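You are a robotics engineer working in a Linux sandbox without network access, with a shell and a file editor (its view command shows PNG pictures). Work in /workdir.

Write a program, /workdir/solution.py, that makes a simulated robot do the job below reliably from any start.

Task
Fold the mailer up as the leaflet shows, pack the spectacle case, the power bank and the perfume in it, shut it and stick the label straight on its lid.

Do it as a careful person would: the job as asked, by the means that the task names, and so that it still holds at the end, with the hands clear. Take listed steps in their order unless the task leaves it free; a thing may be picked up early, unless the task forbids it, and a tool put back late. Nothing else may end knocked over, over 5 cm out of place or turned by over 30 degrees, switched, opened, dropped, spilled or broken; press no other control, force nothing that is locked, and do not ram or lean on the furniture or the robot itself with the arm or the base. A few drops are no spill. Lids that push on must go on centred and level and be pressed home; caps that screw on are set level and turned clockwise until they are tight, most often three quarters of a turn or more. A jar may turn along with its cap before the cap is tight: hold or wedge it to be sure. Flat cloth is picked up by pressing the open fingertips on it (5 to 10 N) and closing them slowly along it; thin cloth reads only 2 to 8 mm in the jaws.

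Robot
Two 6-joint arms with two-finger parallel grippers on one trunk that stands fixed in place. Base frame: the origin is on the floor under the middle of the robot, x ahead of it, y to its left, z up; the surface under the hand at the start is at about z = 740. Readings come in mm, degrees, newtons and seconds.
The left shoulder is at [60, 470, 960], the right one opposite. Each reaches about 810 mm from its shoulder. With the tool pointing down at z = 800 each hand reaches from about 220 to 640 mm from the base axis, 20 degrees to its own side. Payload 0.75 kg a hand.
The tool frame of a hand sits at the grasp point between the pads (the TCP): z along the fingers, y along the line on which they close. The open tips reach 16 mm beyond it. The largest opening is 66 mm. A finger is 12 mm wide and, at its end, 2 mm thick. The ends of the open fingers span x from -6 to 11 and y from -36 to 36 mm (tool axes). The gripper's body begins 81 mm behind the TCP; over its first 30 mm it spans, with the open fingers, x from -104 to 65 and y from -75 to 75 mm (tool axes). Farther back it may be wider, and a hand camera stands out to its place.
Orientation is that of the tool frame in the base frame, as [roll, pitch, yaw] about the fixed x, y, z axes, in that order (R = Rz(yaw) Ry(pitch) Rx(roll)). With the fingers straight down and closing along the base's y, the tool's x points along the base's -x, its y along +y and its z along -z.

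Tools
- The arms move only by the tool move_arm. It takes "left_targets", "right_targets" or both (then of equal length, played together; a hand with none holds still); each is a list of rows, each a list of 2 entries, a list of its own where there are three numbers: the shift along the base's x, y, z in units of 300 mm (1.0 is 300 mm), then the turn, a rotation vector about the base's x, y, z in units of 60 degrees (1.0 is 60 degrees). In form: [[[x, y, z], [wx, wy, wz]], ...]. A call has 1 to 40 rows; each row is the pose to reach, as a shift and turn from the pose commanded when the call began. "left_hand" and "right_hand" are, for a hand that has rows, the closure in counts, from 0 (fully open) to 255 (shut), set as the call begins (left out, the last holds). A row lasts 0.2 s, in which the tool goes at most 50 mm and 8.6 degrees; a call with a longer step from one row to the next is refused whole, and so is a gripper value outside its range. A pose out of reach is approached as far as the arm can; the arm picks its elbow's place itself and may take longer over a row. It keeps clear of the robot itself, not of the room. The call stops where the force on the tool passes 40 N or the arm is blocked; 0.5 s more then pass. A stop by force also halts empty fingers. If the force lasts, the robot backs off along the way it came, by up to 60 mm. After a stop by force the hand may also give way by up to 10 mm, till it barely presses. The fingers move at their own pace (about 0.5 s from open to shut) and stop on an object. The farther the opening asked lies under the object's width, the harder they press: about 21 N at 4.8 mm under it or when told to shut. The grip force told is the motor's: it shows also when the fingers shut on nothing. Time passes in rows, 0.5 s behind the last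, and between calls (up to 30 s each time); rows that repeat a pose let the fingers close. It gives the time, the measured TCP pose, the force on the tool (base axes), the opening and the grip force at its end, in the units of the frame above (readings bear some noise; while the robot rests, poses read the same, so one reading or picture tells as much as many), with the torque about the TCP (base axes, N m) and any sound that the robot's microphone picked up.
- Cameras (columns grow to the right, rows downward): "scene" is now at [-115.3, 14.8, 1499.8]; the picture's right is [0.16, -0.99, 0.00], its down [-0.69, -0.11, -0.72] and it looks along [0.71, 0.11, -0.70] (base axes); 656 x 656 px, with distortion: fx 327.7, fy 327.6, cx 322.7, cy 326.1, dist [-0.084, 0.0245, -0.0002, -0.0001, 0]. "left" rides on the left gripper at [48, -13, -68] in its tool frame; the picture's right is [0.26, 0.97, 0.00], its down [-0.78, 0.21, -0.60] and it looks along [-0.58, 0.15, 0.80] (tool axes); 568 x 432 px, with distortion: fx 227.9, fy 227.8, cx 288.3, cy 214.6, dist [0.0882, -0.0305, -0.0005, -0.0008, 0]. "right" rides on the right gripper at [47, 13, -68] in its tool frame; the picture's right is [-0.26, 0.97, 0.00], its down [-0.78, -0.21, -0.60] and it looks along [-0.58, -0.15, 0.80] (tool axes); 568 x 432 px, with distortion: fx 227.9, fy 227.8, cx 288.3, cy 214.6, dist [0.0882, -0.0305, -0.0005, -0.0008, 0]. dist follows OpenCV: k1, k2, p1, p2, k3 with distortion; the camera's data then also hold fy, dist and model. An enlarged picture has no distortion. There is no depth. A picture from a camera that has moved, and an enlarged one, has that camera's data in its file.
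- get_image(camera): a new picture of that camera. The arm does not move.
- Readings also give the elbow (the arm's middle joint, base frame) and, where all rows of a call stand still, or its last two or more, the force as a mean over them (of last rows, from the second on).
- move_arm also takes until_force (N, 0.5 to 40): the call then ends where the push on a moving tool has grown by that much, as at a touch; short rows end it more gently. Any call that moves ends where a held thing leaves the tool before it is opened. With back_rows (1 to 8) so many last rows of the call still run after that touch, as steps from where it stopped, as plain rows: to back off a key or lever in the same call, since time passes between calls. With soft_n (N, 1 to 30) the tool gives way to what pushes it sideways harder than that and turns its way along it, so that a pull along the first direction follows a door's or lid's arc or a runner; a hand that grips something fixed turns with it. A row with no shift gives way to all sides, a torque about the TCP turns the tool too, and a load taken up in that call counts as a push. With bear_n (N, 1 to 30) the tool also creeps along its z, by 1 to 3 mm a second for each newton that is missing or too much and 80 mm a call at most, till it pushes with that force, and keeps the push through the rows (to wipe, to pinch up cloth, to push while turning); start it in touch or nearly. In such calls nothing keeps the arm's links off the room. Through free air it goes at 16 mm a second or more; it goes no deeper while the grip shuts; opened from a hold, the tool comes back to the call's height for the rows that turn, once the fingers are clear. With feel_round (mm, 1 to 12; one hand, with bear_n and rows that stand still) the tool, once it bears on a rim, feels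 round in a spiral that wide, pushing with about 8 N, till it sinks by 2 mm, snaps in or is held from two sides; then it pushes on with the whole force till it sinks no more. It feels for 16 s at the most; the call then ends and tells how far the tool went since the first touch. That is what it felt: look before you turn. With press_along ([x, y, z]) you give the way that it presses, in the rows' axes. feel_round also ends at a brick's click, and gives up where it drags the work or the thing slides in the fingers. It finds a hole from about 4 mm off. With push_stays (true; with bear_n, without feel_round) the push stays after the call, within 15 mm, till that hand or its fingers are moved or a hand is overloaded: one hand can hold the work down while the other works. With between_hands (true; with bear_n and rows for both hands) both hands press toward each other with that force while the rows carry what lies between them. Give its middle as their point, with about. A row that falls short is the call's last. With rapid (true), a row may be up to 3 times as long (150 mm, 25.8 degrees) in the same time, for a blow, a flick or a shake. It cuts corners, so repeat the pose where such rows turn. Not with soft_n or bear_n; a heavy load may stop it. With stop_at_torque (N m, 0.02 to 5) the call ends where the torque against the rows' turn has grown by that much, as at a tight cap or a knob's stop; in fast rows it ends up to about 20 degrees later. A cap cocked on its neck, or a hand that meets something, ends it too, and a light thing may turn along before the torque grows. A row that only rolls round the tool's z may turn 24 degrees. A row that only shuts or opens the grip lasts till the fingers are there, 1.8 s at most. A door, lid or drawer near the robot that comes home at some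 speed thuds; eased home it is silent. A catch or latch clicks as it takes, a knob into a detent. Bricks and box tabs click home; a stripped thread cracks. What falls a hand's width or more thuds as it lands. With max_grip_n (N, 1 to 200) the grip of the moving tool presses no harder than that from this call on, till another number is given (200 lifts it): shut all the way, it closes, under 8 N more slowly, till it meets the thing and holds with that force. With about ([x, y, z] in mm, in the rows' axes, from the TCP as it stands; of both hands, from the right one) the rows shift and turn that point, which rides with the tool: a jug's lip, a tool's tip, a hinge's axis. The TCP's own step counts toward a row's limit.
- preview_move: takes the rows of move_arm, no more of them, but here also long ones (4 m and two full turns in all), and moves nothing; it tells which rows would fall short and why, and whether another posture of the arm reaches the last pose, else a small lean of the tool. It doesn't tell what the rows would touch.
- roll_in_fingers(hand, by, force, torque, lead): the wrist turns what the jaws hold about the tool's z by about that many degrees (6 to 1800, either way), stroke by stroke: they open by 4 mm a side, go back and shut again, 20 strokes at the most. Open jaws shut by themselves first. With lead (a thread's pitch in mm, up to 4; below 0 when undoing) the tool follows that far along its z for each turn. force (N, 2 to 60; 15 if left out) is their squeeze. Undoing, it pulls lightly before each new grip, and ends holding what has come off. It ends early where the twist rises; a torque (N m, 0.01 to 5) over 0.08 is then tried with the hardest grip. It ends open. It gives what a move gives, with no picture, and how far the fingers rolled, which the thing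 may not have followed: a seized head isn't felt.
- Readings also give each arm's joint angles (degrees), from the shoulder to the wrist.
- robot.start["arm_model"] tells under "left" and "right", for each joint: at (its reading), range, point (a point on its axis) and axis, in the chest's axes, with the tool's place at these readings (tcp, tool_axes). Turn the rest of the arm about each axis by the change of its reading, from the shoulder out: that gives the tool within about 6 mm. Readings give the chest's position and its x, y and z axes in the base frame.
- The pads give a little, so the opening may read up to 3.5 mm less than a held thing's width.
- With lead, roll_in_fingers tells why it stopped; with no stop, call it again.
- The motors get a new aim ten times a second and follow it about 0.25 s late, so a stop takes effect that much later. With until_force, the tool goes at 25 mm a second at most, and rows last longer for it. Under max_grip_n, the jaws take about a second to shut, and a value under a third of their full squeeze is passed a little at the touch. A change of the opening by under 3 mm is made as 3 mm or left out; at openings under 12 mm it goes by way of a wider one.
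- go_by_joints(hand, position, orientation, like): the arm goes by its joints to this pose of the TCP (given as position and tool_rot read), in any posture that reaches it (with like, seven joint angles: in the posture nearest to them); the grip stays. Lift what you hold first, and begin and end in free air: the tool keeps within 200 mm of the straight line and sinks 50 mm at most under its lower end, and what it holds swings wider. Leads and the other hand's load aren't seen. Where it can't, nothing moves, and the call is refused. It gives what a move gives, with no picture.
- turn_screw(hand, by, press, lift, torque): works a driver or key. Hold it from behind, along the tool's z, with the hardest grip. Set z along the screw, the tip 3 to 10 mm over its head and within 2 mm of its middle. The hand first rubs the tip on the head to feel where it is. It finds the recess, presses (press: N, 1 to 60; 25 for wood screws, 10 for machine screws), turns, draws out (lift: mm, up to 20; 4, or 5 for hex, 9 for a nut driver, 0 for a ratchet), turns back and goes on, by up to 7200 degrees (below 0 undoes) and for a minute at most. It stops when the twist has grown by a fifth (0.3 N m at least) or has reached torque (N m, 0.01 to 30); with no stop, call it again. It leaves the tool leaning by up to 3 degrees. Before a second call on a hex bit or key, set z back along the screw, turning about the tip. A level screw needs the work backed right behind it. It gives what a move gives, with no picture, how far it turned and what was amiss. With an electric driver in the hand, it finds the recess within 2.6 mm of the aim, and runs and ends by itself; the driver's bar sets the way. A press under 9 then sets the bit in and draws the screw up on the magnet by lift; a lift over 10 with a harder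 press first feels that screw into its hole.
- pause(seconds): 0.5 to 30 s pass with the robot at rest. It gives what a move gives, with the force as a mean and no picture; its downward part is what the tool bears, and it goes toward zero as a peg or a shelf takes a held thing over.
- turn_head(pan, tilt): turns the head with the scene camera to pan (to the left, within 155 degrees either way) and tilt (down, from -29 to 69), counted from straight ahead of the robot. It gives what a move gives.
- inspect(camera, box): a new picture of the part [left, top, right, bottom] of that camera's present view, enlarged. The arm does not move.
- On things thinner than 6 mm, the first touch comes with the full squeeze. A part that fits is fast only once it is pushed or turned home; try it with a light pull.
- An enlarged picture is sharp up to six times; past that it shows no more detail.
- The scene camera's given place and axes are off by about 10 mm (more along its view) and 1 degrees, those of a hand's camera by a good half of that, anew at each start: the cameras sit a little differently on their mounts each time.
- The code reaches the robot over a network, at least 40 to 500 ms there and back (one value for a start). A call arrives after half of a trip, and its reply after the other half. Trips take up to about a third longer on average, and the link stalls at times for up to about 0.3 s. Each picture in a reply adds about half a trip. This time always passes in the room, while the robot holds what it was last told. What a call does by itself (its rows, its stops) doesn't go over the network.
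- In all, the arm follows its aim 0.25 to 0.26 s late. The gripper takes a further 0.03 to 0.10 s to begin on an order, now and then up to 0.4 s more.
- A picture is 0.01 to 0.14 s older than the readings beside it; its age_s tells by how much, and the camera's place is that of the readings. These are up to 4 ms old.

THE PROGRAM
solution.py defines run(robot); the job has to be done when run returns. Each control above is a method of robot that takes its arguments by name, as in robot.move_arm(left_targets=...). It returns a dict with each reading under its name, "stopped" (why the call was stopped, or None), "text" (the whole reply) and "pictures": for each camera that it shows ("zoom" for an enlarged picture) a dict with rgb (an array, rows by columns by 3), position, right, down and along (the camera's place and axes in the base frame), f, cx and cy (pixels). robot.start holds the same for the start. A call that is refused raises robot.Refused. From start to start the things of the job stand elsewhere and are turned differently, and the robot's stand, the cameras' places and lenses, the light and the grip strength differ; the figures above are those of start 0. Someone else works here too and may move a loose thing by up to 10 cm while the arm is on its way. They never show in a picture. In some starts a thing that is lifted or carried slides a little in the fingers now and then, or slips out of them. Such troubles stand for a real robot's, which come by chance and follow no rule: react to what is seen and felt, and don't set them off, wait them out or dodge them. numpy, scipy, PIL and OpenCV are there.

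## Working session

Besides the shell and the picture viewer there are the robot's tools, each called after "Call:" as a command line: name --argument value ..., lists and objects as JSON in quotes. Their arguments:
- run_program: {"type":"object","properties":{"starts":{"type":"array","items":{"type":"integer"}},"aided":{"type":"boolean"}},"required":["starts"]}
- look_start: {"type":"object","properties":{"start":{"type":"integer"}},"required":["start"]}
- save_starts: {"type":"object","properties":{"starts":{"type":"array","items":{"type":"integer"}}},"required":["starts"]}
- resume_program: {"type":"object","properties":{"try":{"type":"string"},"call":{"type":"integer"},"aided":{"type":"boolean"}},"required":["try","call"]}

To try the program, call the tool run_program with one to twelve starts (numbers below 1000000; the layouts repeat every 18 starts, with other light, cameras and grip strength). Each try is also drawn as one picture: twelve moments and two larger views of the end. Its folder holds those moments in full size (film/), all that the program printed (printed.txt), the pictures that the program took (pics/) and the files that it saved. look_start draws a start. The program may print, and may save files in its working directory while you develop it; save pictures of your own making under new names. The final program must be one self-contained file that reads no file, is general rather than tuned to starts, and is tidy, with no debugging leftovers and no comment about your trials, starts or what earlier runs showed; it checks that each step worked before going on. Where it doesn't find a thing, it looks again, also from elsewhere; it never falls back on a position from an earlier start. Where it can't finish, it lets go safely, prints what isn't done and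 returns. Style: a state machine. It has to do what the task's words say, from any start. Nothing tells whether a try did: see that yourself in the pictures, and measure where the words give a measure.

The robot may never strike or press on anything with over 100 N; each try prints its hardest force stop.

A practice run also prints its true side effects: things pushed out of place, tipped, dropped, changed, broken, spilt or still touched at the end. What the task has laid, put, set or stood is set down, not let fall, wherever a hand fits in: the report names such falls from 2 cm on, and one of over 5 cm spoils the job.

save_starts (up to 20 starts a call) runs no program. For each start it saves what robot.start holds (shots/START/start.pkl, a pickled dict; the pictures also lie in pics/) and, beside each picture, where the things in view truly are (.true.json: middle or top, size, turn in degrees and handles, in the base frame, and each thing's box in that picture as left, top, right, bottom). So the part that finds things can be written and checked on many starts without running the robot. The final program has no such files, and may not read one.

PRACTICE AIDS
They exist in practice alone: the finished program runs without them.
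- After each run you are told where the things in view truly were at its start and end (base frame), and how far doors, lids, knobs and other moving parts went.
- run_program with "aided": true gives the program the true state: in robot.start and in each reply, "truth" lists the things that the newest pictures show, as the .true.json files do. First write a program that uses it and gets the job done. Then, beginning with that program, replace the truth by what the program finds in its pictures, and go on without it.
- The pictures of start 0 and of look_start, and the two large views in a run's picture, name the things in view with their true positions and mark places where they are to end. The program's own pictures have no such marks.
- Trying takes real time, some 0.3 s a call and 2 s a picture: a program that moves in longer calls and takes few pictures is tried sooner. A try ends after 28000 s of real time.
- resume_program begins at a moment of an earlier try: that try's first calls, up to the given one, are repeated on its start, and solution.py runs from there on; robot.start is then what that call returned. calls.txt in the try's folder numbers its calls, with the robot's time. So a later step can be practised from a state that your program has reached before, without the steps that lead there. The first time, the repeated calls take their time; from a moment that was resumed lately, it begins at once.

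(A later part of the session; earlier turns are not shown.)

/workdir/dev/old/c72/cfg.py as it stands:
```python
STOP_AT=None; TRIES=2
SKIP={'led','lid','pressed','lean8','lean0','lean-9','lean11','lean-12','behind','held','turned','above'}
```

```bash
cd /workdir/dev && cat job0.py
```

```text
# ---------------------------------------------------------------- the job

# Where each hand looks at the blank from: fingertip x, y, z by the blank's axes; heading, lean and roll of the left hand.
STATIONS = ((70, 90, 170, -60, 10, -90), (40, 120, 130, -90, 40, -90), (-40, 40, 110, -40, 45, -50),
            (130, 60, 120, -130, 40, -130), (20, 20, 100, -90, 25, -150), (-30, 180, 110, -60, 20, -40),
            (150, 10, 110, -70, 35, -80), (0, 200, 100, -100, 45, -110), (-60, 0, 120, -20, 30, -110),
            (60, 100, 80, -80, 5, -30))


class Setup:
    """Finds the blank and learns from it where the hands and the cameras truly are."""

    def __init__(self, robot):
        self.robot, self.rig = robot, Rig(robot)
        self.arms = self.rig.arms
        self.box, self.angles = None, dict.fromkeys(WHOLE, 0.0)
        self.covers = {}        # the corners, in the mailer's axes, of what lies in it or on it

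    def park(self, *hands):
        self.rig.move({hand: self.rig.by_joints(hand, (vec(270, 440 * SIDE[hand], 1040), DOWN)) for hand in hands})

    def views(self, hand, middle, half):
        """Pictures of the table on a hand's side: first the scene camera's, then that hand's from several places."""
        self.park(hand)
        yield self.rig.look("scene", middle, half)
        for x, y in ((270, 440), (250, 270), (360, 400)):
            self.rig.go(hand, *self.rig.by_joints(hand, (vec(x, y * SIDE[hand], 1010), DOWN)))
            yield self.rig.look(hand)

    def survey(self):
        for hand in HANDS:
            self.rig.jump(hand, self.arms[hand].pose())
        self.park(*HANDS)
        for pan, tilt in ((5, 56), (25, 50), (-20, 50)):
            self.rig.take(self.robot.turn_head(pan=pan, tilt=tilt))
            self.box, score = find_blank(self.rig.look("scene"))
            if score > 0.5:
                return
        raise Trouble("the flat mailer is not in sight")

    def stations(self, hand):
        """The poses from which a hand looks at the blank, each drawn toward its shoulder as far as its reach asks."""
        s, home = SIDE[hand], unit((shoulder(hand) - self.box.origin) * [1, 1, 0])
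        for x, y, z, heading, lean, roll in STATIONS:
            p, R = pose_at(self.box.at(x, s * y, z), leaning(s * heading, lean, s * roll))
            far = np.linalg.norm(p - R[:, 2] * HAND_LENGTH - shoulder(hand)) > 480
            poses = [(p + home * by, R) for by in ((0, 30, 60, 90, 120) if far else (0,))]
            yield from [pose for pose in poses if self.arms[hand].room(*pose) >= 8 and off_platform(pose) > 10][:1]

    def calibrate(self):
        rig, rough, sightings = self.rig, self.box, []
        for hand in HANDS:
            arm, own = self.arms[hand], []
            for pose in self.stations(hand):
                before = arm.aim
                try:
                    rig.go(hand, *rig.by_joints(hand, pose))
                except Halt:
                    rig.jump(hand, before)
                    continue
                arm.learn_sag()
                view = rig.look(hand)
                if own:
                    sighting = Sighting(view, self.box, (30, 20, 12, 6, 3, 2) if len(own) < 3 else (12, 6, 3, 2))
                else:
                    sighting = Sighting(view, find_blank(view)[0] or self.box, (45, 30, 20, 12, 6, 3, 2))
                if sighting.count < 40:
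                    continue
                own.append(sighting)
                self.box, misses = adjust_arms(self.arms, sightings + own, self.box, rough)
                arm.aim = arm.pose(arm.aim_q)
            if len(own) < 5:
                raise Trouble(f"the {hand} hand's camera does not see the mailer well")
            sightings += own
            self.park(hand)
        say('cal', misses)
        self.box, misses = adjust_arms(self.arms, [s for s, miss in zip(sightings, misses) if miss < 5], self.box, rough)
        say('cal', misses)
        for arm in self.arms.values():
            arm.aim = arm.pose(arm.aim_q)
        view = rig.look("scene", self.box.at(90, 0, 0), 290)
        seen = find_blank(view)[0]
        require(seen and seen.near(rough, 15, 5), "the mailer has moved")
        pose = self.box.camera_seeing(seen, view.pose)
        view.pose = pose
        by = fit_outline(view, lambda v: view.project(self.box.at(FLAT_EDGES), moved(pose, v)), vec(30, 30, 30, 2, 2, 2),
                         (20, 10, 5, 2))[0]
        pose = moved(pose, by)
        rig.scene_error = np.r_[pose[0] - view.told[0], rotvec(pose[1] @ view.told[1].T)]
        rig.scene.pose = moved(rig.scene.told, rig.scene_error)
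        if np.linalg.norm(rig.scene_error[:3]) > 45 or np.linalg.norm(rig.scene_error[3:]) > 4 or np.median(misses) > 2:
            raise Trouble("the cameras do not agree on where the mailer is")

    def see(self, *creases):
        """Measures where the mailer is and how the named creases stand. Gives what the picture shows."""
        shape = Shape(self.box, self.angles)
        for margin in (50, 150):
            points = shape.points()
            low, high = points.min(0), points.max(0)
            view = self.rig.look("scene", (low + high) / 2, max(180, (high - low).max() / 2) + margin)
            seen = Evidence(view, [self.box.at(corners) for corners in self.covers.values()])
            shape = seen.measure(shape, creases)
            self.seen(shape, creases, seen.misfit(shape))
            if seen.misfit(shape) < 0.1:
                self.box, self.angles = shape.place, shape.angles
                return seen
        raise Trouble("the mailer does not look as it should")

    def expect(self, limits, *creases):
        """Checks by sight that creases stand within limits, and measures others along with them."""
        self.angles.update({name: np.mean(limit) for name, limit in limits.items()})
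        self.see(*creases, *limits)
        for name, (low, high) in limits.items():
            if not low <= self.angles[name] <= high:
                raise Trouble(f"the {name} crease stands at {self.angles[name]:.0f} degrees")
```

```bash
cd /workdir/dev && cat hand.py && cat shape.py
```

```text
# ---------------------------------------------------------------- a hand at the mailer

FINGER = vec(0, 34, 16)     # the tip of the open gripper's working finger


class Hand:
    """A hand at work on the mailer. It is told everything in the mailer's axes, as if it were the left hand."""

    def __init__(self, job, name):
        self.job, self.name, self.rig, self.arm = job, name, job.rig, job.rig.arms[name]
        self.mirror = MIRROR[name]

    def pose(self, point, R, offset=TIP):
        m, box = self.mirror, self.job.box
        return pose_at(box.at(m * point), box.R @ (m[:, None] * R * m), m * offset)

    def where(self, offset=TIP):
        return self.mirror * self.job.box.local(self.arm.point(self.mirror * offset))

    def miss(self):
        return self.mirror * (self.rig.miss(self.name) @ self.job.box.R)

    def go(self, *stops, offset=TIP, push=(0, 0, 0), braced=0.0, grip=None, **options):
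        """Leads a point of the tool through stops, each a place and the tool's axes. With braced, the other hand
        pushes back with that share of the level push."""
        paths = {self.name: [self.pose(*stop, offset) for stop in stops]}
        pushes = {self.name: self.job.box.way(self.mirror * np.atleast_2d(push))}
        if braced:
            other = self.rig.arms[OTHER[self.name]]
            paths[other.hand] = [other.aim]
            pushes[other.hand] = pushes[self.name] * vec(-braced, -braced, 0) + UP * other.push[2]
        self.rig.move(paths, pivot=self.mirror * offset, push=pushes, grip=None if grip is None else {self.name: grip},
                      **options)

    def travel(self, *stops, offset=TIP, **options):
        """Goes by the joints to the first stop and straight on through the others."""
        poses = [self.pose(*stop, offset) for stop in stops]
        self.rig.go(self.name, *self.rig.by_joints(self.name, poses[0]), *poses[1:], **options)

    def settle(self, offset=TIP):
        self.rig.settle(self.name, self.mirror * offset)

    def rise(self, height, **options):
        self.arm.trim = np.zeros(3)
        self.rig.shift(self.name, UP * max(0.0, TABLE + height - self.arm.aim[0][2]), **options)

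    def hold(self, x, y, R, z=CARD + 1, force=12.0, grip=SHUT):
        """Presses the fingertips on the card."""
        self.travel(((x, y, z + 80), R), ((x, y, z + 7), R), grip=grip)
        self.go(((x, y, z), R), step=4)
        self.go(((x, y, z), R), push=(0, 0, -force))

    def let_go(self, height=90.0):
        self.rig.shift(self.name, UP * 6, step=6)
        self.rise(height)


# ---------------------------------------------------------------- measuring the mailer

Panel = namedtuple("Panel", "parent out distance outline")


def whole_panels():
    """The panels of both halves by name, each after its parent."""
    panels = {}
    for name, (parent, out, distance, outline) in PANELS.items():
        out, outline = vec(*out, 0), np.array([(x, y, 0) for x, y in outline], float)
        if outline[0, 1] == 0:
            panels[name] = Panel(parent, out, distance, np.vstack([outline[1:-1], outline[-2:0:-1] * MIRROR["right"]]))
            continue
        for side, mirror in MIRROR.items():
            panels[f"{side} {name}"] = Panel(parent if parent in panels else f"{side} {parent}", out * mirror, distance,
                                             (outline * mirror)[::SIDE[side]])
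    return panels


def inside(outline, points):
    """Which flat points lie inside a panel's outline."""
    sides, off = np.roll(outline, -1, 0) - outline, points[:, None] - outline
    return (sides[:, 1] * off[..., 0] >= sides[:, 0] * off[..., 1]).all(1)


def panel_rims():
    """Points round all panels as edges, with the number of each one's panel and of the panel beyond (-1 at a cut)."""
    rims = [(a + (b - a) * t, unit(b - a), np.cross(UP, unit(b - a)), number)
            for number, panel in enumerate(WHOLE.values()) for a, b in zip(panel.outline, np.roll(panel.outline, -1, 0))
            for t in np.linspace(0, 1, 2 * int(np.linalg.norm(b - a) / 5) + 3)[1::2]]
    points, along, outward, numbers = map(np.array, zip(*rims))
    beyond = np.array([inside(panel.outline, points + outward) for panel in WHOLE.values()])
    return as_edges(points, along, outward), numbers, np.where(beyond.any(0), beyond.argmax(0), -1)


CREASE_RANGE = {"front": (-3, 104), "back": (-3, 100), "lid": (-14, 94), "tuck": (-3, 100), "ear": (-70, 110),
                "wing": (-3, 110), "outer": (-3, 95), "top": (-3, 100), "inner": (-3, 100)}
WHOLE = whole_panels()
RIMS, RIM_PANEL, RIM_BEYOND = panel_rims()


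class Shape:
    """The mailer at a place with its creases at certain angles."""

    def __init__(self, place, angles):
        self.place, self.angles, frames = place, angles, {}
        for name, panel in WHOLE.items():
            R, t = frames.get(panel.parent, (place.R, place.origin))
            crease = panel.out * panel.distance + UP * CARD / 2
            turn = rot(vec(panel.out[1], -panel.out[0], 0) * angles.get(name, 0.0))
            frames[name] = R @ turn, t + R @ (crease - turn @ crease)
        self.R, self.t = map(np.array, zip(*frames.values()))

    def changed(self, names, by):
        """This shape with its place changed by the first three values and the named creases by the others."""
        angles = {name: self.angles.get(name, 0.0) + change for name, change in zip(names, by[3:])}
        return Shape(self.place.changed(by[:3]), {**self.angles, **angles})

    def rims(self, chosen, heights):
        """The chosen edges of the panels, each at its height in the card's thickness."""
        panels = RIM_PANEL[chosen]
        return np.einsum("nij,knj->kni", self.R[panels], RIMS[:, chosen] + np.multiply.outer(heights, UP)) + self.t[panels]

    def points(self):
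        return self.rims(RIM_PANEL >= 0, 0.0)[0]

    def faces(self, eye):
        """For each panel, the height of the face that shows from a point."""
        return CARD * (((eye - self.t) * self.R[:, :, 2]).sum(1) > 0)

    def cover(self, view, scale=1):
        """The mask of the pixels that the mailer covers, in a picture that is smaller by a scale."""
        mask = np.zeros(view.light[::scale, ::scale].shape, np.uint8)
        corners = [(panel.outline + UP * z) @ R.T + t
                   for panel, z, R, t in zip(WHOLE.values(), self.faces(view.pose[0]), self.R, self.t)]
        pixels = np.round(view.project(np.vstack(corners)) * 16 / scale).astype(np.int32)
        for outline in np.split(pixels, np.cumsum([len(points) for points in corners[:-1]])):
            cv2.fillConvexPoly(mask, outline, 1, shift=4)
        return mask

    def open_cuts(self, eye):
        """The numbers of the edge points at which a cut or a sharp fold shows from a point."""
        normals = self.R[:, :, 2]
        chosen = np.flatnonzero((RIM_BEYOND < 0) | ((normals[RIM_PANEL] * normals[RIM_BEYOND]).sum(1) < 0.5))
        points, _, outside = self.rims(chosen, CARD / 2)
        facing = 2 * ((outside - points) * (eye - points)).sum(1) > 0.3 * np.linalg.norm(eye - points, axis=1)
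        chosen, points = chosen[facing], points[facing]
        shown = points[:, 2] > TABLE + CARD
        for panel, R, t in zip(WHOLE.values(), self.R, self.t):
            start, end = (points - t) @ R - UP * CARD / 2, (eye - t) @ R - UP * CARD / 2
            share = start[:, 2] / (start[:, 2] - end[2])
            shown &= ~((share > 0.004) & (share < 1) & inside(panel.outline, start + share[:, None] * (end - start)))
        return chosen[shown]


class Evidence:
    """What a picture shows of card: where it is, where it is not, and where its cut edges run."""

    def __init__(self, view, covers=()):
        share = balanced(view)
        self.view = view
        self.brown = np.minimum((share[..., 0] - share[..., 2]) / (share[..., 0] + share[..., 2] + 0.12), 0.2)
        card, light = (self.brown > 0.11) & (share[..., 0] > 0.12), share.mean(-1)
        dark = (~card & (light < 0.42)).astype(np.uint8)
        hidden = cv2.morphologyEx(dark, cv2.MORPH_CLOSE, np.ones((7, 7)))
        hidden = cv2.morphologyEx(hidden, cv2.MORPH_OPEN, np.ones((13, 13)))
        hidden = hidden | cv2.dilate(hidden, np.ones((9, 9))) & dark
        self.known = (hidden == 0) & (card | (light > 0.2)) & open_view(view) & ~filled(view, *covers)
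        self.votes = (np.where(card, 1, -2) * self.known).astype(np.float32)
        slope = cv2.GaussianBlur(np.hypot(*np.gradient(np.log(share[..., 0] + 0.1))), (0, 0), 1.6)
        within = cv2.erode(cv2.morphologyEx(card.astype(np.uint8), cv2.MORPH_CLOSE, np.ones((5, 5))), np.ones((9, 9))) > 0
        within &= ~filled(view, *covers)
        self.rough = np.where(within, np.minimum(slope / 0.09, 1.3) - 0.35, 0).astype(np.float32)

    def area_score(self, shape):
        """How well a shape's silhouette agrees with the picture, in pixels."""
        return 4 * (shape.cover(self.view, 2) * self.votes[::2, ::2]).sum()

    def full_score(self, shape):
        cuts = self.view.project(shape.rims(shape.open_cuts(self.view.pose[0]), CARD / 2)[0])
        return self.area_score(shape) + 30 * np.nansum(read(self.rough, cuts))

    def shift(self, shape, *steps):
        """Moves a shape, in ever smaller steps, to where its silhouette agrees best."""
        for step, way in product(steps, np.diag([1, 1, 0.4])):
            shape = max((shape.changed((), way * step * n) for n in (0, -1, 1, -2, 2, -3, 3)), key=self.area_score)
        return shape

    def scan(self, shape, names, step):
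        """Sets each named crease to the angle that agrees best."""
        for name in names:
            angles = np.arange(*CREASE_RANGE[name.split()[-1]], step)
            shapes = [Shape(shape.place, {**shape.angles, name: angle}) for angle in angles]
            shape = max([shape] + shapes, key=self.full_score)
        return shape

    def fit(self, shape, names, reaches):
        """Lays the shape's outline and cut edges on the picture's."""
        view, everything = self.view, np.arange(len(RIM_PANEL))
        faces = shape.faces(view.pose[0])[RIM_PANEL]
        pixels = view.project(shape.rims(everything, faces))
        beyond = pixels[0] + 4 * across(pixels)
        outer = everything[(read(shape.cover(view), beyond) == 0) & (read(self.known, beyond) == 1)]
        cuts = np.setdiff1d(shape.open_cuts(view.pose[0]), outer)
        cuts = cuts[np.nan_to_num(read(self.rough, pixels[0, cuts])) != 0]
        chosen, heights, count = np.r_[outer, cuts], np.r_[faces[outer], np.full(len(cuts), CARD / 2)], len(outer)

        def seek(_, u, n, reach):
            found, height = steps_across(self.brown, u, n, reach, self.known)
            steps = np.arange(-reach, reach + 0.1, 0.5)
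            ridge = np.nan_to_num(read(self.rough, u[count:, None] + n[count:, None] * steps[:, None]))
            found[count:] = u[count:] + n[count:] * steps[np.argmax(ridge - 0.02 * np.abs(steps), 1), None]
            return found, np.r_[height[:count] > 0.05, ridge.max(1) > 0.25]

        by = fit_outline(view, lambda v: view.project(shape.changed(names, v).rims(chosen, heights)),
                         vec(6, 6, 2, *[3] * len(names)), reaches, seek)[0]
        return shape.changed(names, np.clip(by, -8, 8))

    def measure(self, shape, names):
        """The shape that the picture shows, given that of a guess only the place and the named creases may be wrong."""
        shape = self.fit(self.shift(self.scan(self.shift(shape, 16, 8), names, 6), 6, 3), names, (8, 5))
        return self.fit(self.scan(shape, names, 2.5), names, (5, 4, 3))

    def misfit(self, shape):
        """The pixels in and round a shape that speak against it, as a share of those that speak for it."""
        cover = shape.cover(self.view)
        wrong = self.votes * (2.0 * cover - cv2.dilate(cover, np.ones((31, 31)))) < 0
        wrong = cv2.morphologyEx(wrong.astype(np.uint8), cv2.MORPH_OPEN, np.ones((5, 5)))
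        return wrong.sum() / max(1, (self.votes * cover > 0).sum())
```

```bash
cd /workdir/dev && cat core.py
```

```text
"""Folds the mailer, packs it, shuts it and labels it."""
import re
from collections import Counter, namedtuple
from contextlib import suppress
from functools import partial
from itertools import product, takewhile

import cv2
import numpy as np
from scipy.ndimage import map_coordinates
from scipy.optimize import least_squares
from scipy.spatial.transform import Rotation

HANDS = ("left", "right")
SIDE = {"left": 1, "right": -1}
OTHER = {"left": "right", "right": "left"}
TABLE = 740.0
UP = np.array([0.0, 0.0, 1.0])
DOWN = np.diag([-1.0, 1.0, -1.0])
OPEN, SHUT = 66.0, 0.0
TRIES = 3


class Trouble(Exception):
    """A step did not work."""


class Halt(Trouble):
    """A move was stopped or fell short."""


def require(condition, complaint):
    if not condition:
        raise Trouble(complaint)


# ---------------------------------------------------------------- geometry

def vec(*values):
    return np.array(values, float)


def unit(v):
    v = np.asarray(v, float)
    return v / np.linalg.norm(v)


def rot(v):
    """Rotation matrix of a rotation vector in degrees."""
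    return cv2.Rodrigues(np.radians(np.asarray(v, float)))[0]


def rotvec(R):
    return np.degrees(Rotation.from_matrix(R).as_rotvec())


def Rx(a):
    c, s = np.cos(np.radians(a)), np.sin(np.radians(a))
    return np.array([[1, 0, 0], [0, c, -s], [0, s, c]])


def Ry(a):
    c, s = np.cos(np.radians(a)), np.sin(np.radians(a))
    return np.array([[c, 0, s], [0, 1, 0], [-s, 0, c]])


def Rz(a):
    c, s = np.cos(np.radians(a)), np.sin(np.radians(a))
    return np.array([[c, -s, 0], [s, c, 0], [0, 0, 1]])


def wrap(a, period=360.0):
    return (a + period / 2) % period - period / 2


def leaning(heading, lean, roll=0.0):
    """Tool axes with the fingers leaning from straight down toward a heading; at roll 0 the jaws are level."""
    return Rz(heading) @ Ry(-lean) @ DOWN @ Rz(roll)


def axes(along, closing):
    """Tool axes from the way that the fingers point and the way of the tool's y."""
    z = unit(along)
    y = unit(closing - z * (closing @ z))
    return np.column_stack([np.cross(y, z), y, z])


# ---------------------------------------------------------------- arms

UPPER_ARM, FOREARM, HAND_LENGTH = vec(59.55, 0, 300), 300.0, 199.75
JOINT_RANGE = np.array([[-175, 175], [-104, 70], [2, 178], [-175, 175], [-105, 126], [-175, 175]], float)
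JOINT_LAG = vec(0.1, 0.7, 0.4, 0.2, 0.2, 0.22)       # degrees by which a moving joint trails its command
JOINT_GIVE = vec(0.8, 0.215, 0.27, 0.5, 0.27, 1.0)   # degrees by which it gives for each N m
TIP = vec(0, 0, 16)
Row = namedtuple("Row", "aim q way push command")


def shoulder(hand):
    return vec(60, 470 * SIDE[hand], 960)


def links(hand, q):
    """Elbow, wrist, TCP and tool axes of the ideal arm."""
    s = -SIDE[hand]
    upper = Rz(s * q[0]) @ Ry(q[1])
    fore = upper @ Ry(q[2])
    tool = fore @ Rz(s * q[3]) @ Ry(q[4]) @ Rz(s * q[5])
    elbow = shoulder(hand) + upper @ UPPER_ARM
    wrist = elbow + fore[:, 2] * FOREARM
    return elbow, wrist, wrist + tool[:, 2] * HAND_LENGTH, tool


def solve_joints(hand, p, R, like=None):
    """Joint angles of the ideal arm for a TCP pose, or None where it is too far."""
    s = -SIDE[hand]
    w = p - R[:, 2] * HAND_LENGTH - shoulder(hand)
    out, far, upper = np.hypot(w[0], w[1]), np.linalg.norm(w), np.linalg.norm(UPPER_ARM)
    if not 60 < far < upper + FOREARM:
        return None
    lift = np.arctan2(out, w[2]) - np.arccos((upper ** 2 + far ** 2 - FOREARM ** 2) / (2 * upper * far))
    fore = np.degrees(np.arctan2(out - upper * np.sin(lift), w[2] - upper * np.cos(lift)))
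    turn = np.degrees(np.arctan2(w[1], w[0]))
    pitch = np.degrees(lift - np.arctan2(UPPER_ARM[0], UPPER_ARM[2]))
    M = (Rz(turn) @ Ry(fore)).T @ R
    a, b, c = np.degrees([np.arctan2(M[1, 2], M[0, 2]), np.arccos(np.clip(M[2, 2], -1, 1)),
                          np.arctan2(M[2, 1], -M[2, 0])])
    both = [wrap(vec(s * turn, pitch, fore - pitch, s * (a + flip), b * (1 - flip / 90), s * (c + flip)))
            for flip in (0, 180)]
    return both[0] if like is None else min(both, key=lambda q: np.abs(q - like).sum())


def joint_margin(q):
    return min((q - JOINT_RANGE[:, 0]).min(), (JOINT_RANGE[:, 1] - q).min())


def joint_loads(hand, q, push):
    """Torques (N m) about the joints from the arm's weight, and those that make the fingertips exert a force."""
    elbow, wrist, p, R = links(hand, q)
    s, root = -SIDE[hand], shoulder(hand)
    base = Rz(s * q[0])
    axis = np.array([s * UP, base[:, 1], base[:, 1], s * unit(wrist - elbow),
                     (base @ Ry(q[1] + q[2]) @ Rz(s * q[3]))[:, 1], s * R[:, 2]])
    origin = np.array([root, root, elbow, wrist, wrist, wrist])
    masses = ((0.8, root + 0.7 * (elbow - root), 2), (0.75, elbow + 0.55 * (wrist - elbow), 3),
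              (0.75, wrist + R @ vec(-8, 0, 95), 6))
    weight = sum(-9.81e-3 * kg * np.cross(axis, at - origin)[:, 2] * (np.arange(6) < joints) for kg, at, joints in masses)
    return weight, np.cross(axis, p + R @ TIP - origin) @ push / 1000


class Arm:
    """One arm's readings, its commanded pose and the errors that lie between its readings and the truth."""

    def __init__(self, hand):
        self.hand = hand
        self.errors = np.zeros(17)      # joint zeros (6), shoulder shift (3) and tilt (2), camera shift (3) and turn (3)
        self.way = np.zeros(6)          # the way that each joint went last, -1 to 1
        self.sag = vec(0, 0.17, 0.17, 0.7, 0.6, 0)      # degrees by which a joint sinks for each N m of weight
        self.trim = np.zeros(3)
        self.push = np.zeros(3)         # the force that the fingertips are told to exert
        self.opening = OPEN
        self.read = self.q = self.force = self.gap = self.commanded = self.aim = self.aim_q = None

    def take(self, reply):
        R = Rotation.from_euler("xyz", reply[self.hand + "_tool_rot"], degrees=True).as_matrix()
        self.read = np.array(reply[self.hand + "_position"], float), R
        told = np.delete(np.array(reply[self.hand + "_joint angles"], float), 2)
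        exact = solve_joints(self.hand, *self.read, like=told)
        self.q = exact if exact is not None and np.abs(exact - told).max() < 0.4 else told
        self.force = np.array(reply[self.hand + "_force"], float)
        self.gap = reply[self.hand + "_finger_gap"]

    def pose(self, q=None, errors=None):
        """The true TCP pose at these readings."""
        e = self.errors if errors is None else errors
        p, R = links(self.hand, (self.q if q is None else q) + e[:6])[2:]
        tilt, root = rot([e[9], e[10], 0]), shoulder(self.hand)
        return root + e[6:9] + tilt @ (p - root), tilt @ R

    def point(self, offset=TIP):
        p, R = self.pose()
        return p + R @ offset

    def readings_for(self, p, R, like=None):
        """The joint readings at which the TCP truly has this pose, or None."""
        e, root = self.errors, shoulder(self.hand)
        tilt = rot([e[9], e[10], 0])
        q = solve_joints(self.hand, root + tilt.T @ (p - e[6:9] - root), tilt.T @ R, like)
        return None if q is None else q - e[:6]

    def command_for(self, q, way, push):
        """The pose to command so that the joints come to these readings."""
        weight, load = joint_loads(self.hand, q, push)
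        return links(self.hand, q + way * JOINT_LAG - weight * self.sag + load * JOINT_GIVE)[2:]

    def row(self):
        return Row(self.aim, self.aim_q, self.way, self.push, self.commanded)

    def row_after(self, last, aim, push):
        q = self.readings_for(aim[0] + self.trim, aim[1], last.q)
        require(q is not None and np.abs(q - last.q).max() <= 60 and joint_margin(q) >= 2,
                f"the {self.hand} hand does not reach")
        strain = joint_loads(self.hand, q, push - last.push)[1] * JOINT_GIVE
        way = np.clip(last.way + (q - last.q + strain) / 0.25, -1, 1)
        return Row(aim, q, way, push, self.command_for(q, way, push))

    def start_over(self):
        """Aims at where the tool is, as the robot does after a stop."""
        self.commanded, self.aim, self.aim_q = self.read, self.pose(), self.q
        self.way, self.trim, self.push = np.zeros(6), np.zeros(3), np.zeros(3)

    def learn_sag(self):
        """After a move through free air, learns from where the shoulder and the elbow came to rest."""
        weight = joint_loads(self.hand, self.q, np.zeros(3))[0]
        for joint in (1, 2):
            if abs(self.way[joint]) == 1 and weight[joint] > 2:
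                self.sag[joint] += 0.3 * np.clip((self.q - self.aim_q)[joint] / weight[joint], -0.2, 0.2)

    def room(self, p, R):
        """How many degrees the joints keep from their ends and from a straight wrist or elbow."""
        q = self.readings_for(p, R)
        return -99.0 if q is None else min(joint_margin(q), q[4] - 8, q[2] - 18, 168 - q[2])


def span(a, b, step, turn):
    """How many steps of these sizes lie between two poses."""
    return max(np.linalg.norm(b[0] - a[0]) / step, np.linalg.norm(rotvec(b[1] @ a[1].T)) / turn)


def between(a, b, t, pivot=np.zeros(3)):
    """A pose between two, with a point of the tool on a straight line."""
    return pose_at((a[0] + a[1] @ pivot) * (1 - t) + (b[0] + b[1] @ pivot) * t, rot(rotvec(b[1] @ a[1].T) * t) @ a[1], pivot)


def pose_at(point, R, offset=TIP):
    """The TCP pose that puts a point of the tool at a place."""
    return np.asarray(point, float) - R @ offset, R


def raised(pose, height):
    return vec(*pose[0][:2], max(pose[0][2], height)), pose[1]


class Rig:
    """The robot, moved in true poses."""

    def __init__(self, robot):
        self.robot = robot
        self.arms = {hand: Arm(hand) for hand in HANDS}
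        self.scene_error = np.zeros(6)
        self.scene = None
        self.clicks = 0
        self.reply = self.take(robot.start)

    def take(self, reply):
        for arm in self.arms.values():
            arm.take(reply)
        self.clicks += sum(line.count("click") for line in reply["text"].splitlines() if line.startswith("heard"))
        self.reply = reply
        return reply

    def jump(self, hand, pose):
        """Goes to a pose through free air by the joints, after which the commanded pose is known."""
        arm = self.arms[hand]
        q = arm.readings_for(*pose)
        p, R = arm.command_for(q, np.zeros(6), np.zeros(3))
        angles = Rotation.from_matrix(R).as_euler("xyz", degrees=True)
        self.take(self.robot.go_by_joints(hand=hand, position=p.tolist(), orientation=angles.tolist(),
                                          like=np.insert(q, 2, 0).tolist()))
        arm.commanded, arm.aim, arm.aim_q = (p, R), pose, q
        arm.trim, arm.push, arm.way = np.zeros(3), np.zeros(3), np.zeros(6)

    @staticmethod
    def cut(last, row):
        """A row as so many that none is too long for the robot."""
        parts = int(max(span(last[hand].command, row[hand].command, 48, 8.3) for hand in row)) + 1
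        return [{hand: row[hand]._replace(command=between(last[hand].command, row[hand].command, n / parts)) for hand in row}
                for n in range(1, parts + 1)]

    def rows_for(self, paths, pushes, step, turn, pivot):
        """Cuts the paths into rows; a row gives for each hand the aim, its readings, way and push, and the command."""
        rows = [{hand: self.arms[hand].row() for hand in paths}]
        for k in range(max(len(path) for path in paths.values())):
            start = rows[-1]
            goals = {hand: path[min(k, len(path) - 1)] for hand, path in paths.items()}
            push = {hand: pushes[hand][min(k, len(pushes[hand]) - 1)] for hand in paths}
            count = int(np.ceil(max(max(span(start[hand].aim, goal, step, turn), 1,
                                        np.linalg.norm(push[hand] - start[hand].push) / 3)
                                    for hand, goal in goals.items())))
            for t in np.arange(1, count + 1) / count:
                last = rows[-1]
                rows += self.cut(last, {hand: self.arms[hand].row_after(last[hand], between(start[hand].aim, goal, t, pivot),
                                                                        start[hand].push * (1 - t) + push[hand] * t)
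                                        for hand, goal in goals.items()})
        return rows[1:]

    def move(self, paths, step=40.0, turn=7.0, rest=0, grip=None, push=None, pivot=TIP, **options):
        """Moves hands along lists of true poses; push gives the force that a hand is to exert, or one for each pose."""
        pushes = {hand: np.atleast_2d((push or {}).get(hand, np.zeros(3))) for hand in paths}
        rows = self.rows_for(paths, pushes, step, turn, pivot)
        for hand, gap in (grip or {}).items():
            self.arms[hand].opening = gap
        self.play(rows + rows[-1:] * rest, **options)

    def play(self, rows, carrying=False, **options):
        """Sends rows to the robot. Card that springs out of the fingers ends a call; unless a thing is being carried,
        the rows then go on."""
        while rows:
            count = sum(1 for _ in takewhile(lambda row: all(span(self.arms[hand].commanded, row[hand].command, 1e4, 160) < 1
                                                             for hand in row), rows[:40]))
            call, done, rows = dict(options), rows[:count], rows[count:]
            for hand in done[0]:
                p0, R0 = self.arms[hand].commanded
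                call[hand + "_targets"] = [[((p - p0) / 300).tolist(), (rotvec(R @ R0.T) / 60).tolist()]
                                           for p, R in (row[hand].command for row in done)]
                call[hand + "_hand"] = round(255 * (1 - self.arms[hand].opening / OPEN))
            reply = self.take(self.robot.move_arm(**call))
            for hand, row in done[-1].items():
                arm = self.arms[hand]
                arm.aim, arm.aim_q, arm.way, arm.push, arm.commanded = row
            stop = reply["stopped"] or ("a hand fell short of its way" if "out of reach" in reply["text"] else None)
            if stop and "left the tool" in stop and not carrying:
                rows = self.resumed(done[min(count, int(re.search(r"\d+", stop)[0])) - 1:] + rows)
            elif stop:
                for arm in self.arms.values():
                    arm.start_over()
                raise Halt(stop)

    def resumed(self, rows):
        """The rows that lead both hands from where a stop left them back to these rows."""
        rows = [{hand: row.get(hand, arm.row()) for hand, arm in self.arms.items()} for row in rows]
        for arm in self.arms.values():
            arm.commanded = arm.read
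        return self.cut({hand: arm.row() for hand, arm in self.arms.items()}, rows[0]) + rows

    def by_joints(self, hand, pose, start=None):
        """Poses on the way to a pose on which all joints turn evenly."""
        arm = self.arms[hand]
        first, last = arm.aim_q if start is None else arm.readings_for(*start), arm.readings_for(*pose)
        require(first is not None and last is not None, f"the {hand} hand does not reach")
        count = int(np.abs(last - first).max() / 12) + 1
        return [arm.pose(first + (last - first) * t) for t in np.arange(1, count + 1) / count]

    def over(self, hand, pose, height):
        """Poses on the way by the joints to a pose or above it, all at this height or higher."""
        return [raised(stop, height) for stop in self.by_joints(hand, raised(pose, height))]

    def go(self, hand, *poses, **options):
        for name in ("grip", "push"):
            if name in options:
                options[name] = {hand: options[name]}
        self.move({hand: list(poses)}, **options)

    def shift(self, hand, by, **options):
        p, R = self.arms[hand].aim
        self.go(hand, (p + by, R), **options)

    def grip(self, hand, opening, rest=2, **options):
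        self.go(hand, self.arms[hand].aim, grip=opening, rest=rest, **options)

    def miss(self, hand, offset=TIP):
        """By how much a point of the tool falls short of its aim."""
        arm = self.arms[hand]
        return arm.aim[0] + arm.aim[1] @ offset - arm.point(offset)

    def settle(self, hand, offset=TIP, within=0.8, tries=3):
        """Trims the command in free air till the point is at its aim."""
        arm = self.arms[hand]
        for _ in range(tries):
            miss = self.miss(hand, offset)
            if np.linalg.norm(miss) < within:
                break
            arm.trim = np.clip(arm.trim + 0.6 * miss, -6, 6)
            self.go(hand, arm.aim, rest=1)

    def look(self, camera, at=None, half=None):
        """A picture of a camera; with a point and a half width, an enlarged one of what lies round that point."""
        if at is None:
            view = View(self.robot.get_image(camera=camera)["pictures"][camera])
        else:
            middle = self.scene.project(at)
            size = half * self.scene.focal[0] / ((at - self.scene.pose[0]) @ self.scene.pose[1][:, 2])
            box = np.clip(np.r_[middle - size, middle + size], 0, self.scene.rgb.shape[0]).astype(int)
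            view = View(self.robot.inspect(camera=camera, box=box.tolist())["pictures"]["zoom"])
        if camera == "scene":
            view.pose = moved(view.told, self.scene_error)
            if at is None:
                self.scene = view
        else:
            arm = self.arms[camera]
            p, R = arm.read
            view.hand, view.q, view.gap = camera, arm.q, arm.gap
            view.mount = R.T @ (view.told[0] - p), R.T @ view.told[1]
            view.pose = hand_camera(arm, view.q, view.mount)
        return view
```

```bash
cd /workdir/dev && cat main.py cfg.py b.sh s.sh; cat model.py | head -120; ls ../runs | tail -40
```

```text
TN={'front':'front wall','back':'back wall','lid':'lid','tuck':'tuck flap'}
for _s in HANDS: TN.update({f'{_s} front ear':f'{_s} front ear',f'{_s} back ear':f'{_s} back ear',f'{_s} outer':f'{_s} outer wall',f'{_s} top':f'{_s} wall top',f'{_s} inner':f'{_s} inner wall',f'{_s} wing':f'{_s} lid wing'})
def tru(n): t=TRUTH.get('mailer '+TN[n]); return '-' if not t else f"{t['now']:.0f}{'' if t['t']==NOW[0] else '?'}"
def _seen(j,sh,names,mis):
    LOG[-1].update(name='see '+j.state[-12:],shape=(vec(*sh.place.origin[:2],sh.place.angle),dict(sh.angles)),names=names)
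    p=vec(*sh.place.origin[:2],sh.place.angle)
    say('   see',len(LOG)-1,p,p-true_place() if 'mailer' in TRUTH else '',f'{mis:.3f}',' '.join(f"{n}={sh.angles[n]:.0f}/{tru(n)}" for n in names),'tilt',TRUTH['mailer']['tilt'] if 'mailer' in TRUTH else '')
def _enter(j,state):
    j.state=state; n=j.entered=getattr(j,'entered',-1)+1
    if state==STOP_AT: raise SystemExit
    if j.box is not None and not j.__dict__.pop('fresh',0): checkpoint(str(n))
    say('##',n,state,NOW[0],angles()); save()
def _mark2(j,tag,h,off=TIP,**k):
    if 'mailer' not in TRUTH or j.box is None: return
    if 'label' in j.state:
        a=h.arm; j.rig.look('scene',a.point()*[1,1,0]+vec(0,40*(a.point()[1]>-150),820),100,name=tag); t=TRUTH['label']; say('  ',tag,'tip',a.point(),'F',a.force,'g',a.gap,'lab',vec(*t['centre']),t['yaw'],t['tilt'])
    elif tag in SKIP: say('  ',tag,h.name[0],h.where(off),'F',h.mirror*(j.box.R.T@h.arm.force),'g',h.arm.gap)
    else: snap(tag,20,0,50,230); say('  ',tag,len(LOG)-1,h.name[0],h.where(off),'F',h.mirror*(j.box.R.T@h.arm.force),'g',h.arm.gap,angles(),true_mailer(),'t',TRUTH['mailer']['tilt'])
Job.seen=_seen; Job.enter=_enter; Job.mark=_mark2
@guarded
def run(robot):
    j=JOB[0]=Job(robot); state='find the mailer'
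    if restore(j): state=globals().get('FROM') or j.state; j.fresh=1; j.entered-=1
    j.step=state
    try: j.run()
    except SystemExit: pass
    say('END',j.state,angles())
STOP_AT=None; TRIES=2
SKIP={'led','lid','pressed','lean9','lean12','lean0','lean-9','behind','held','turned','above','under','r97','r80','r112','r84','gripped','down','roll','drawn','pinched'}
STOP_AT='peel the label'
#!/bin/bash
# b.sh [RUN ckname startN]
cd /workdir/dev; CK="$*" ./mk.sh core.py see.py model.py goods.py shape.py hand.py job0.py fold.py pack.py shut.py label.py job.py dbg.py dev_st.py cfg.py main.py
#!/bin/bash
# s.sh RUN : troubles per start
for d in /workdir/runs/$1_*; do echo "# $(basename $d) $(tail -1 $d/out.txt)"; grep -n "TROUBLE\|Traceback\|Error\|STOP" $d/out.txt | grep -v "left the tool" | cut -c1-${2:-150}; done


# ---------------------------------------------------------------- the mailer's panels

# Each panel of the left half: its parent, the flat way from its crease outward, the crease's distance that way, and its
# flat outline. Panels whose outline begins on the middle line span both halves.
PANELS = {
    "base": (None, (0, 0), 0, [(-59, 0), (-59, 98), (59, 98), (59, 0)]),
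    "front": ("base", (-1, 0), 59, [(-121.5, 0), (-121.5, 95), (-59, 95), (-59, 0)]),
    "back": ("base", (1, 0), 59, [(59, 0), (59, 95), (122, 95), (122, 0)]),
    "lid": ("back", (1, 0), 122, [(122, 0), (122, 86.5), (238.5, 86.5), (238.5, 0)]),
    "tuck": ("lid", (1, 0), 238.5, [(238.5, 0), (238.5, 82), (274, 82), (288, 76), (295, 61), (295, 0)]),
    "front ear": ("front", (0, 1), 95, [(-119.6, 95), (-118, 124), (-104, 148), (-66.5, 148), (-62.3, 144), (-62.3, 95)]),
    "back ear": ("back", (0, 1), 95, [(62.3, 95), (62.3, 144), (66.5, 148), (104, 148), (118, 124), (119.6, 95)]),
    "outer": ("base", (0, 1), 98, [(-60.3, 98), (-60.3, 161), (60.3, 161), (60.3, 98)]),
    "top": ("outer", (0, 1), 161, [(-56, 161), (-56, 168), (56, 168), (56, 161)]),
    "inner": ("top", (0, 1), 168, [(-56, 168), (-53, 226), (53, 226), (56, 168)]),
    "wing": ("lid", (0, 1), 86.5,
             [(126, 86.5), (128, 99), (137, 112.7), (161, 132), (174.5, 140), (211.5, 140), (231, 87.5)]),
}
MIRROR = {"left": vec(1, 1, 1), "right": vec(1, -1, 1)}
083_start16
084_start24
085_start23
086_start16
087_start24
088_start16
089_start24
090_start16
091_start24
092_start40
092_start41
092_start42
092_start43
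092_start45
092_start46
092_start48
092_start49
092_start52
092_start53
093_start43
094_start53
095_start49
096_start43
097_start53
098_start53
099_start53
100_start16
101_start100
101_start101
101_start102
101_start103
101_start104
101_start105
101_start106
101_start107
101_start108
101_start109
102_start104
102_start122
103_start104
```

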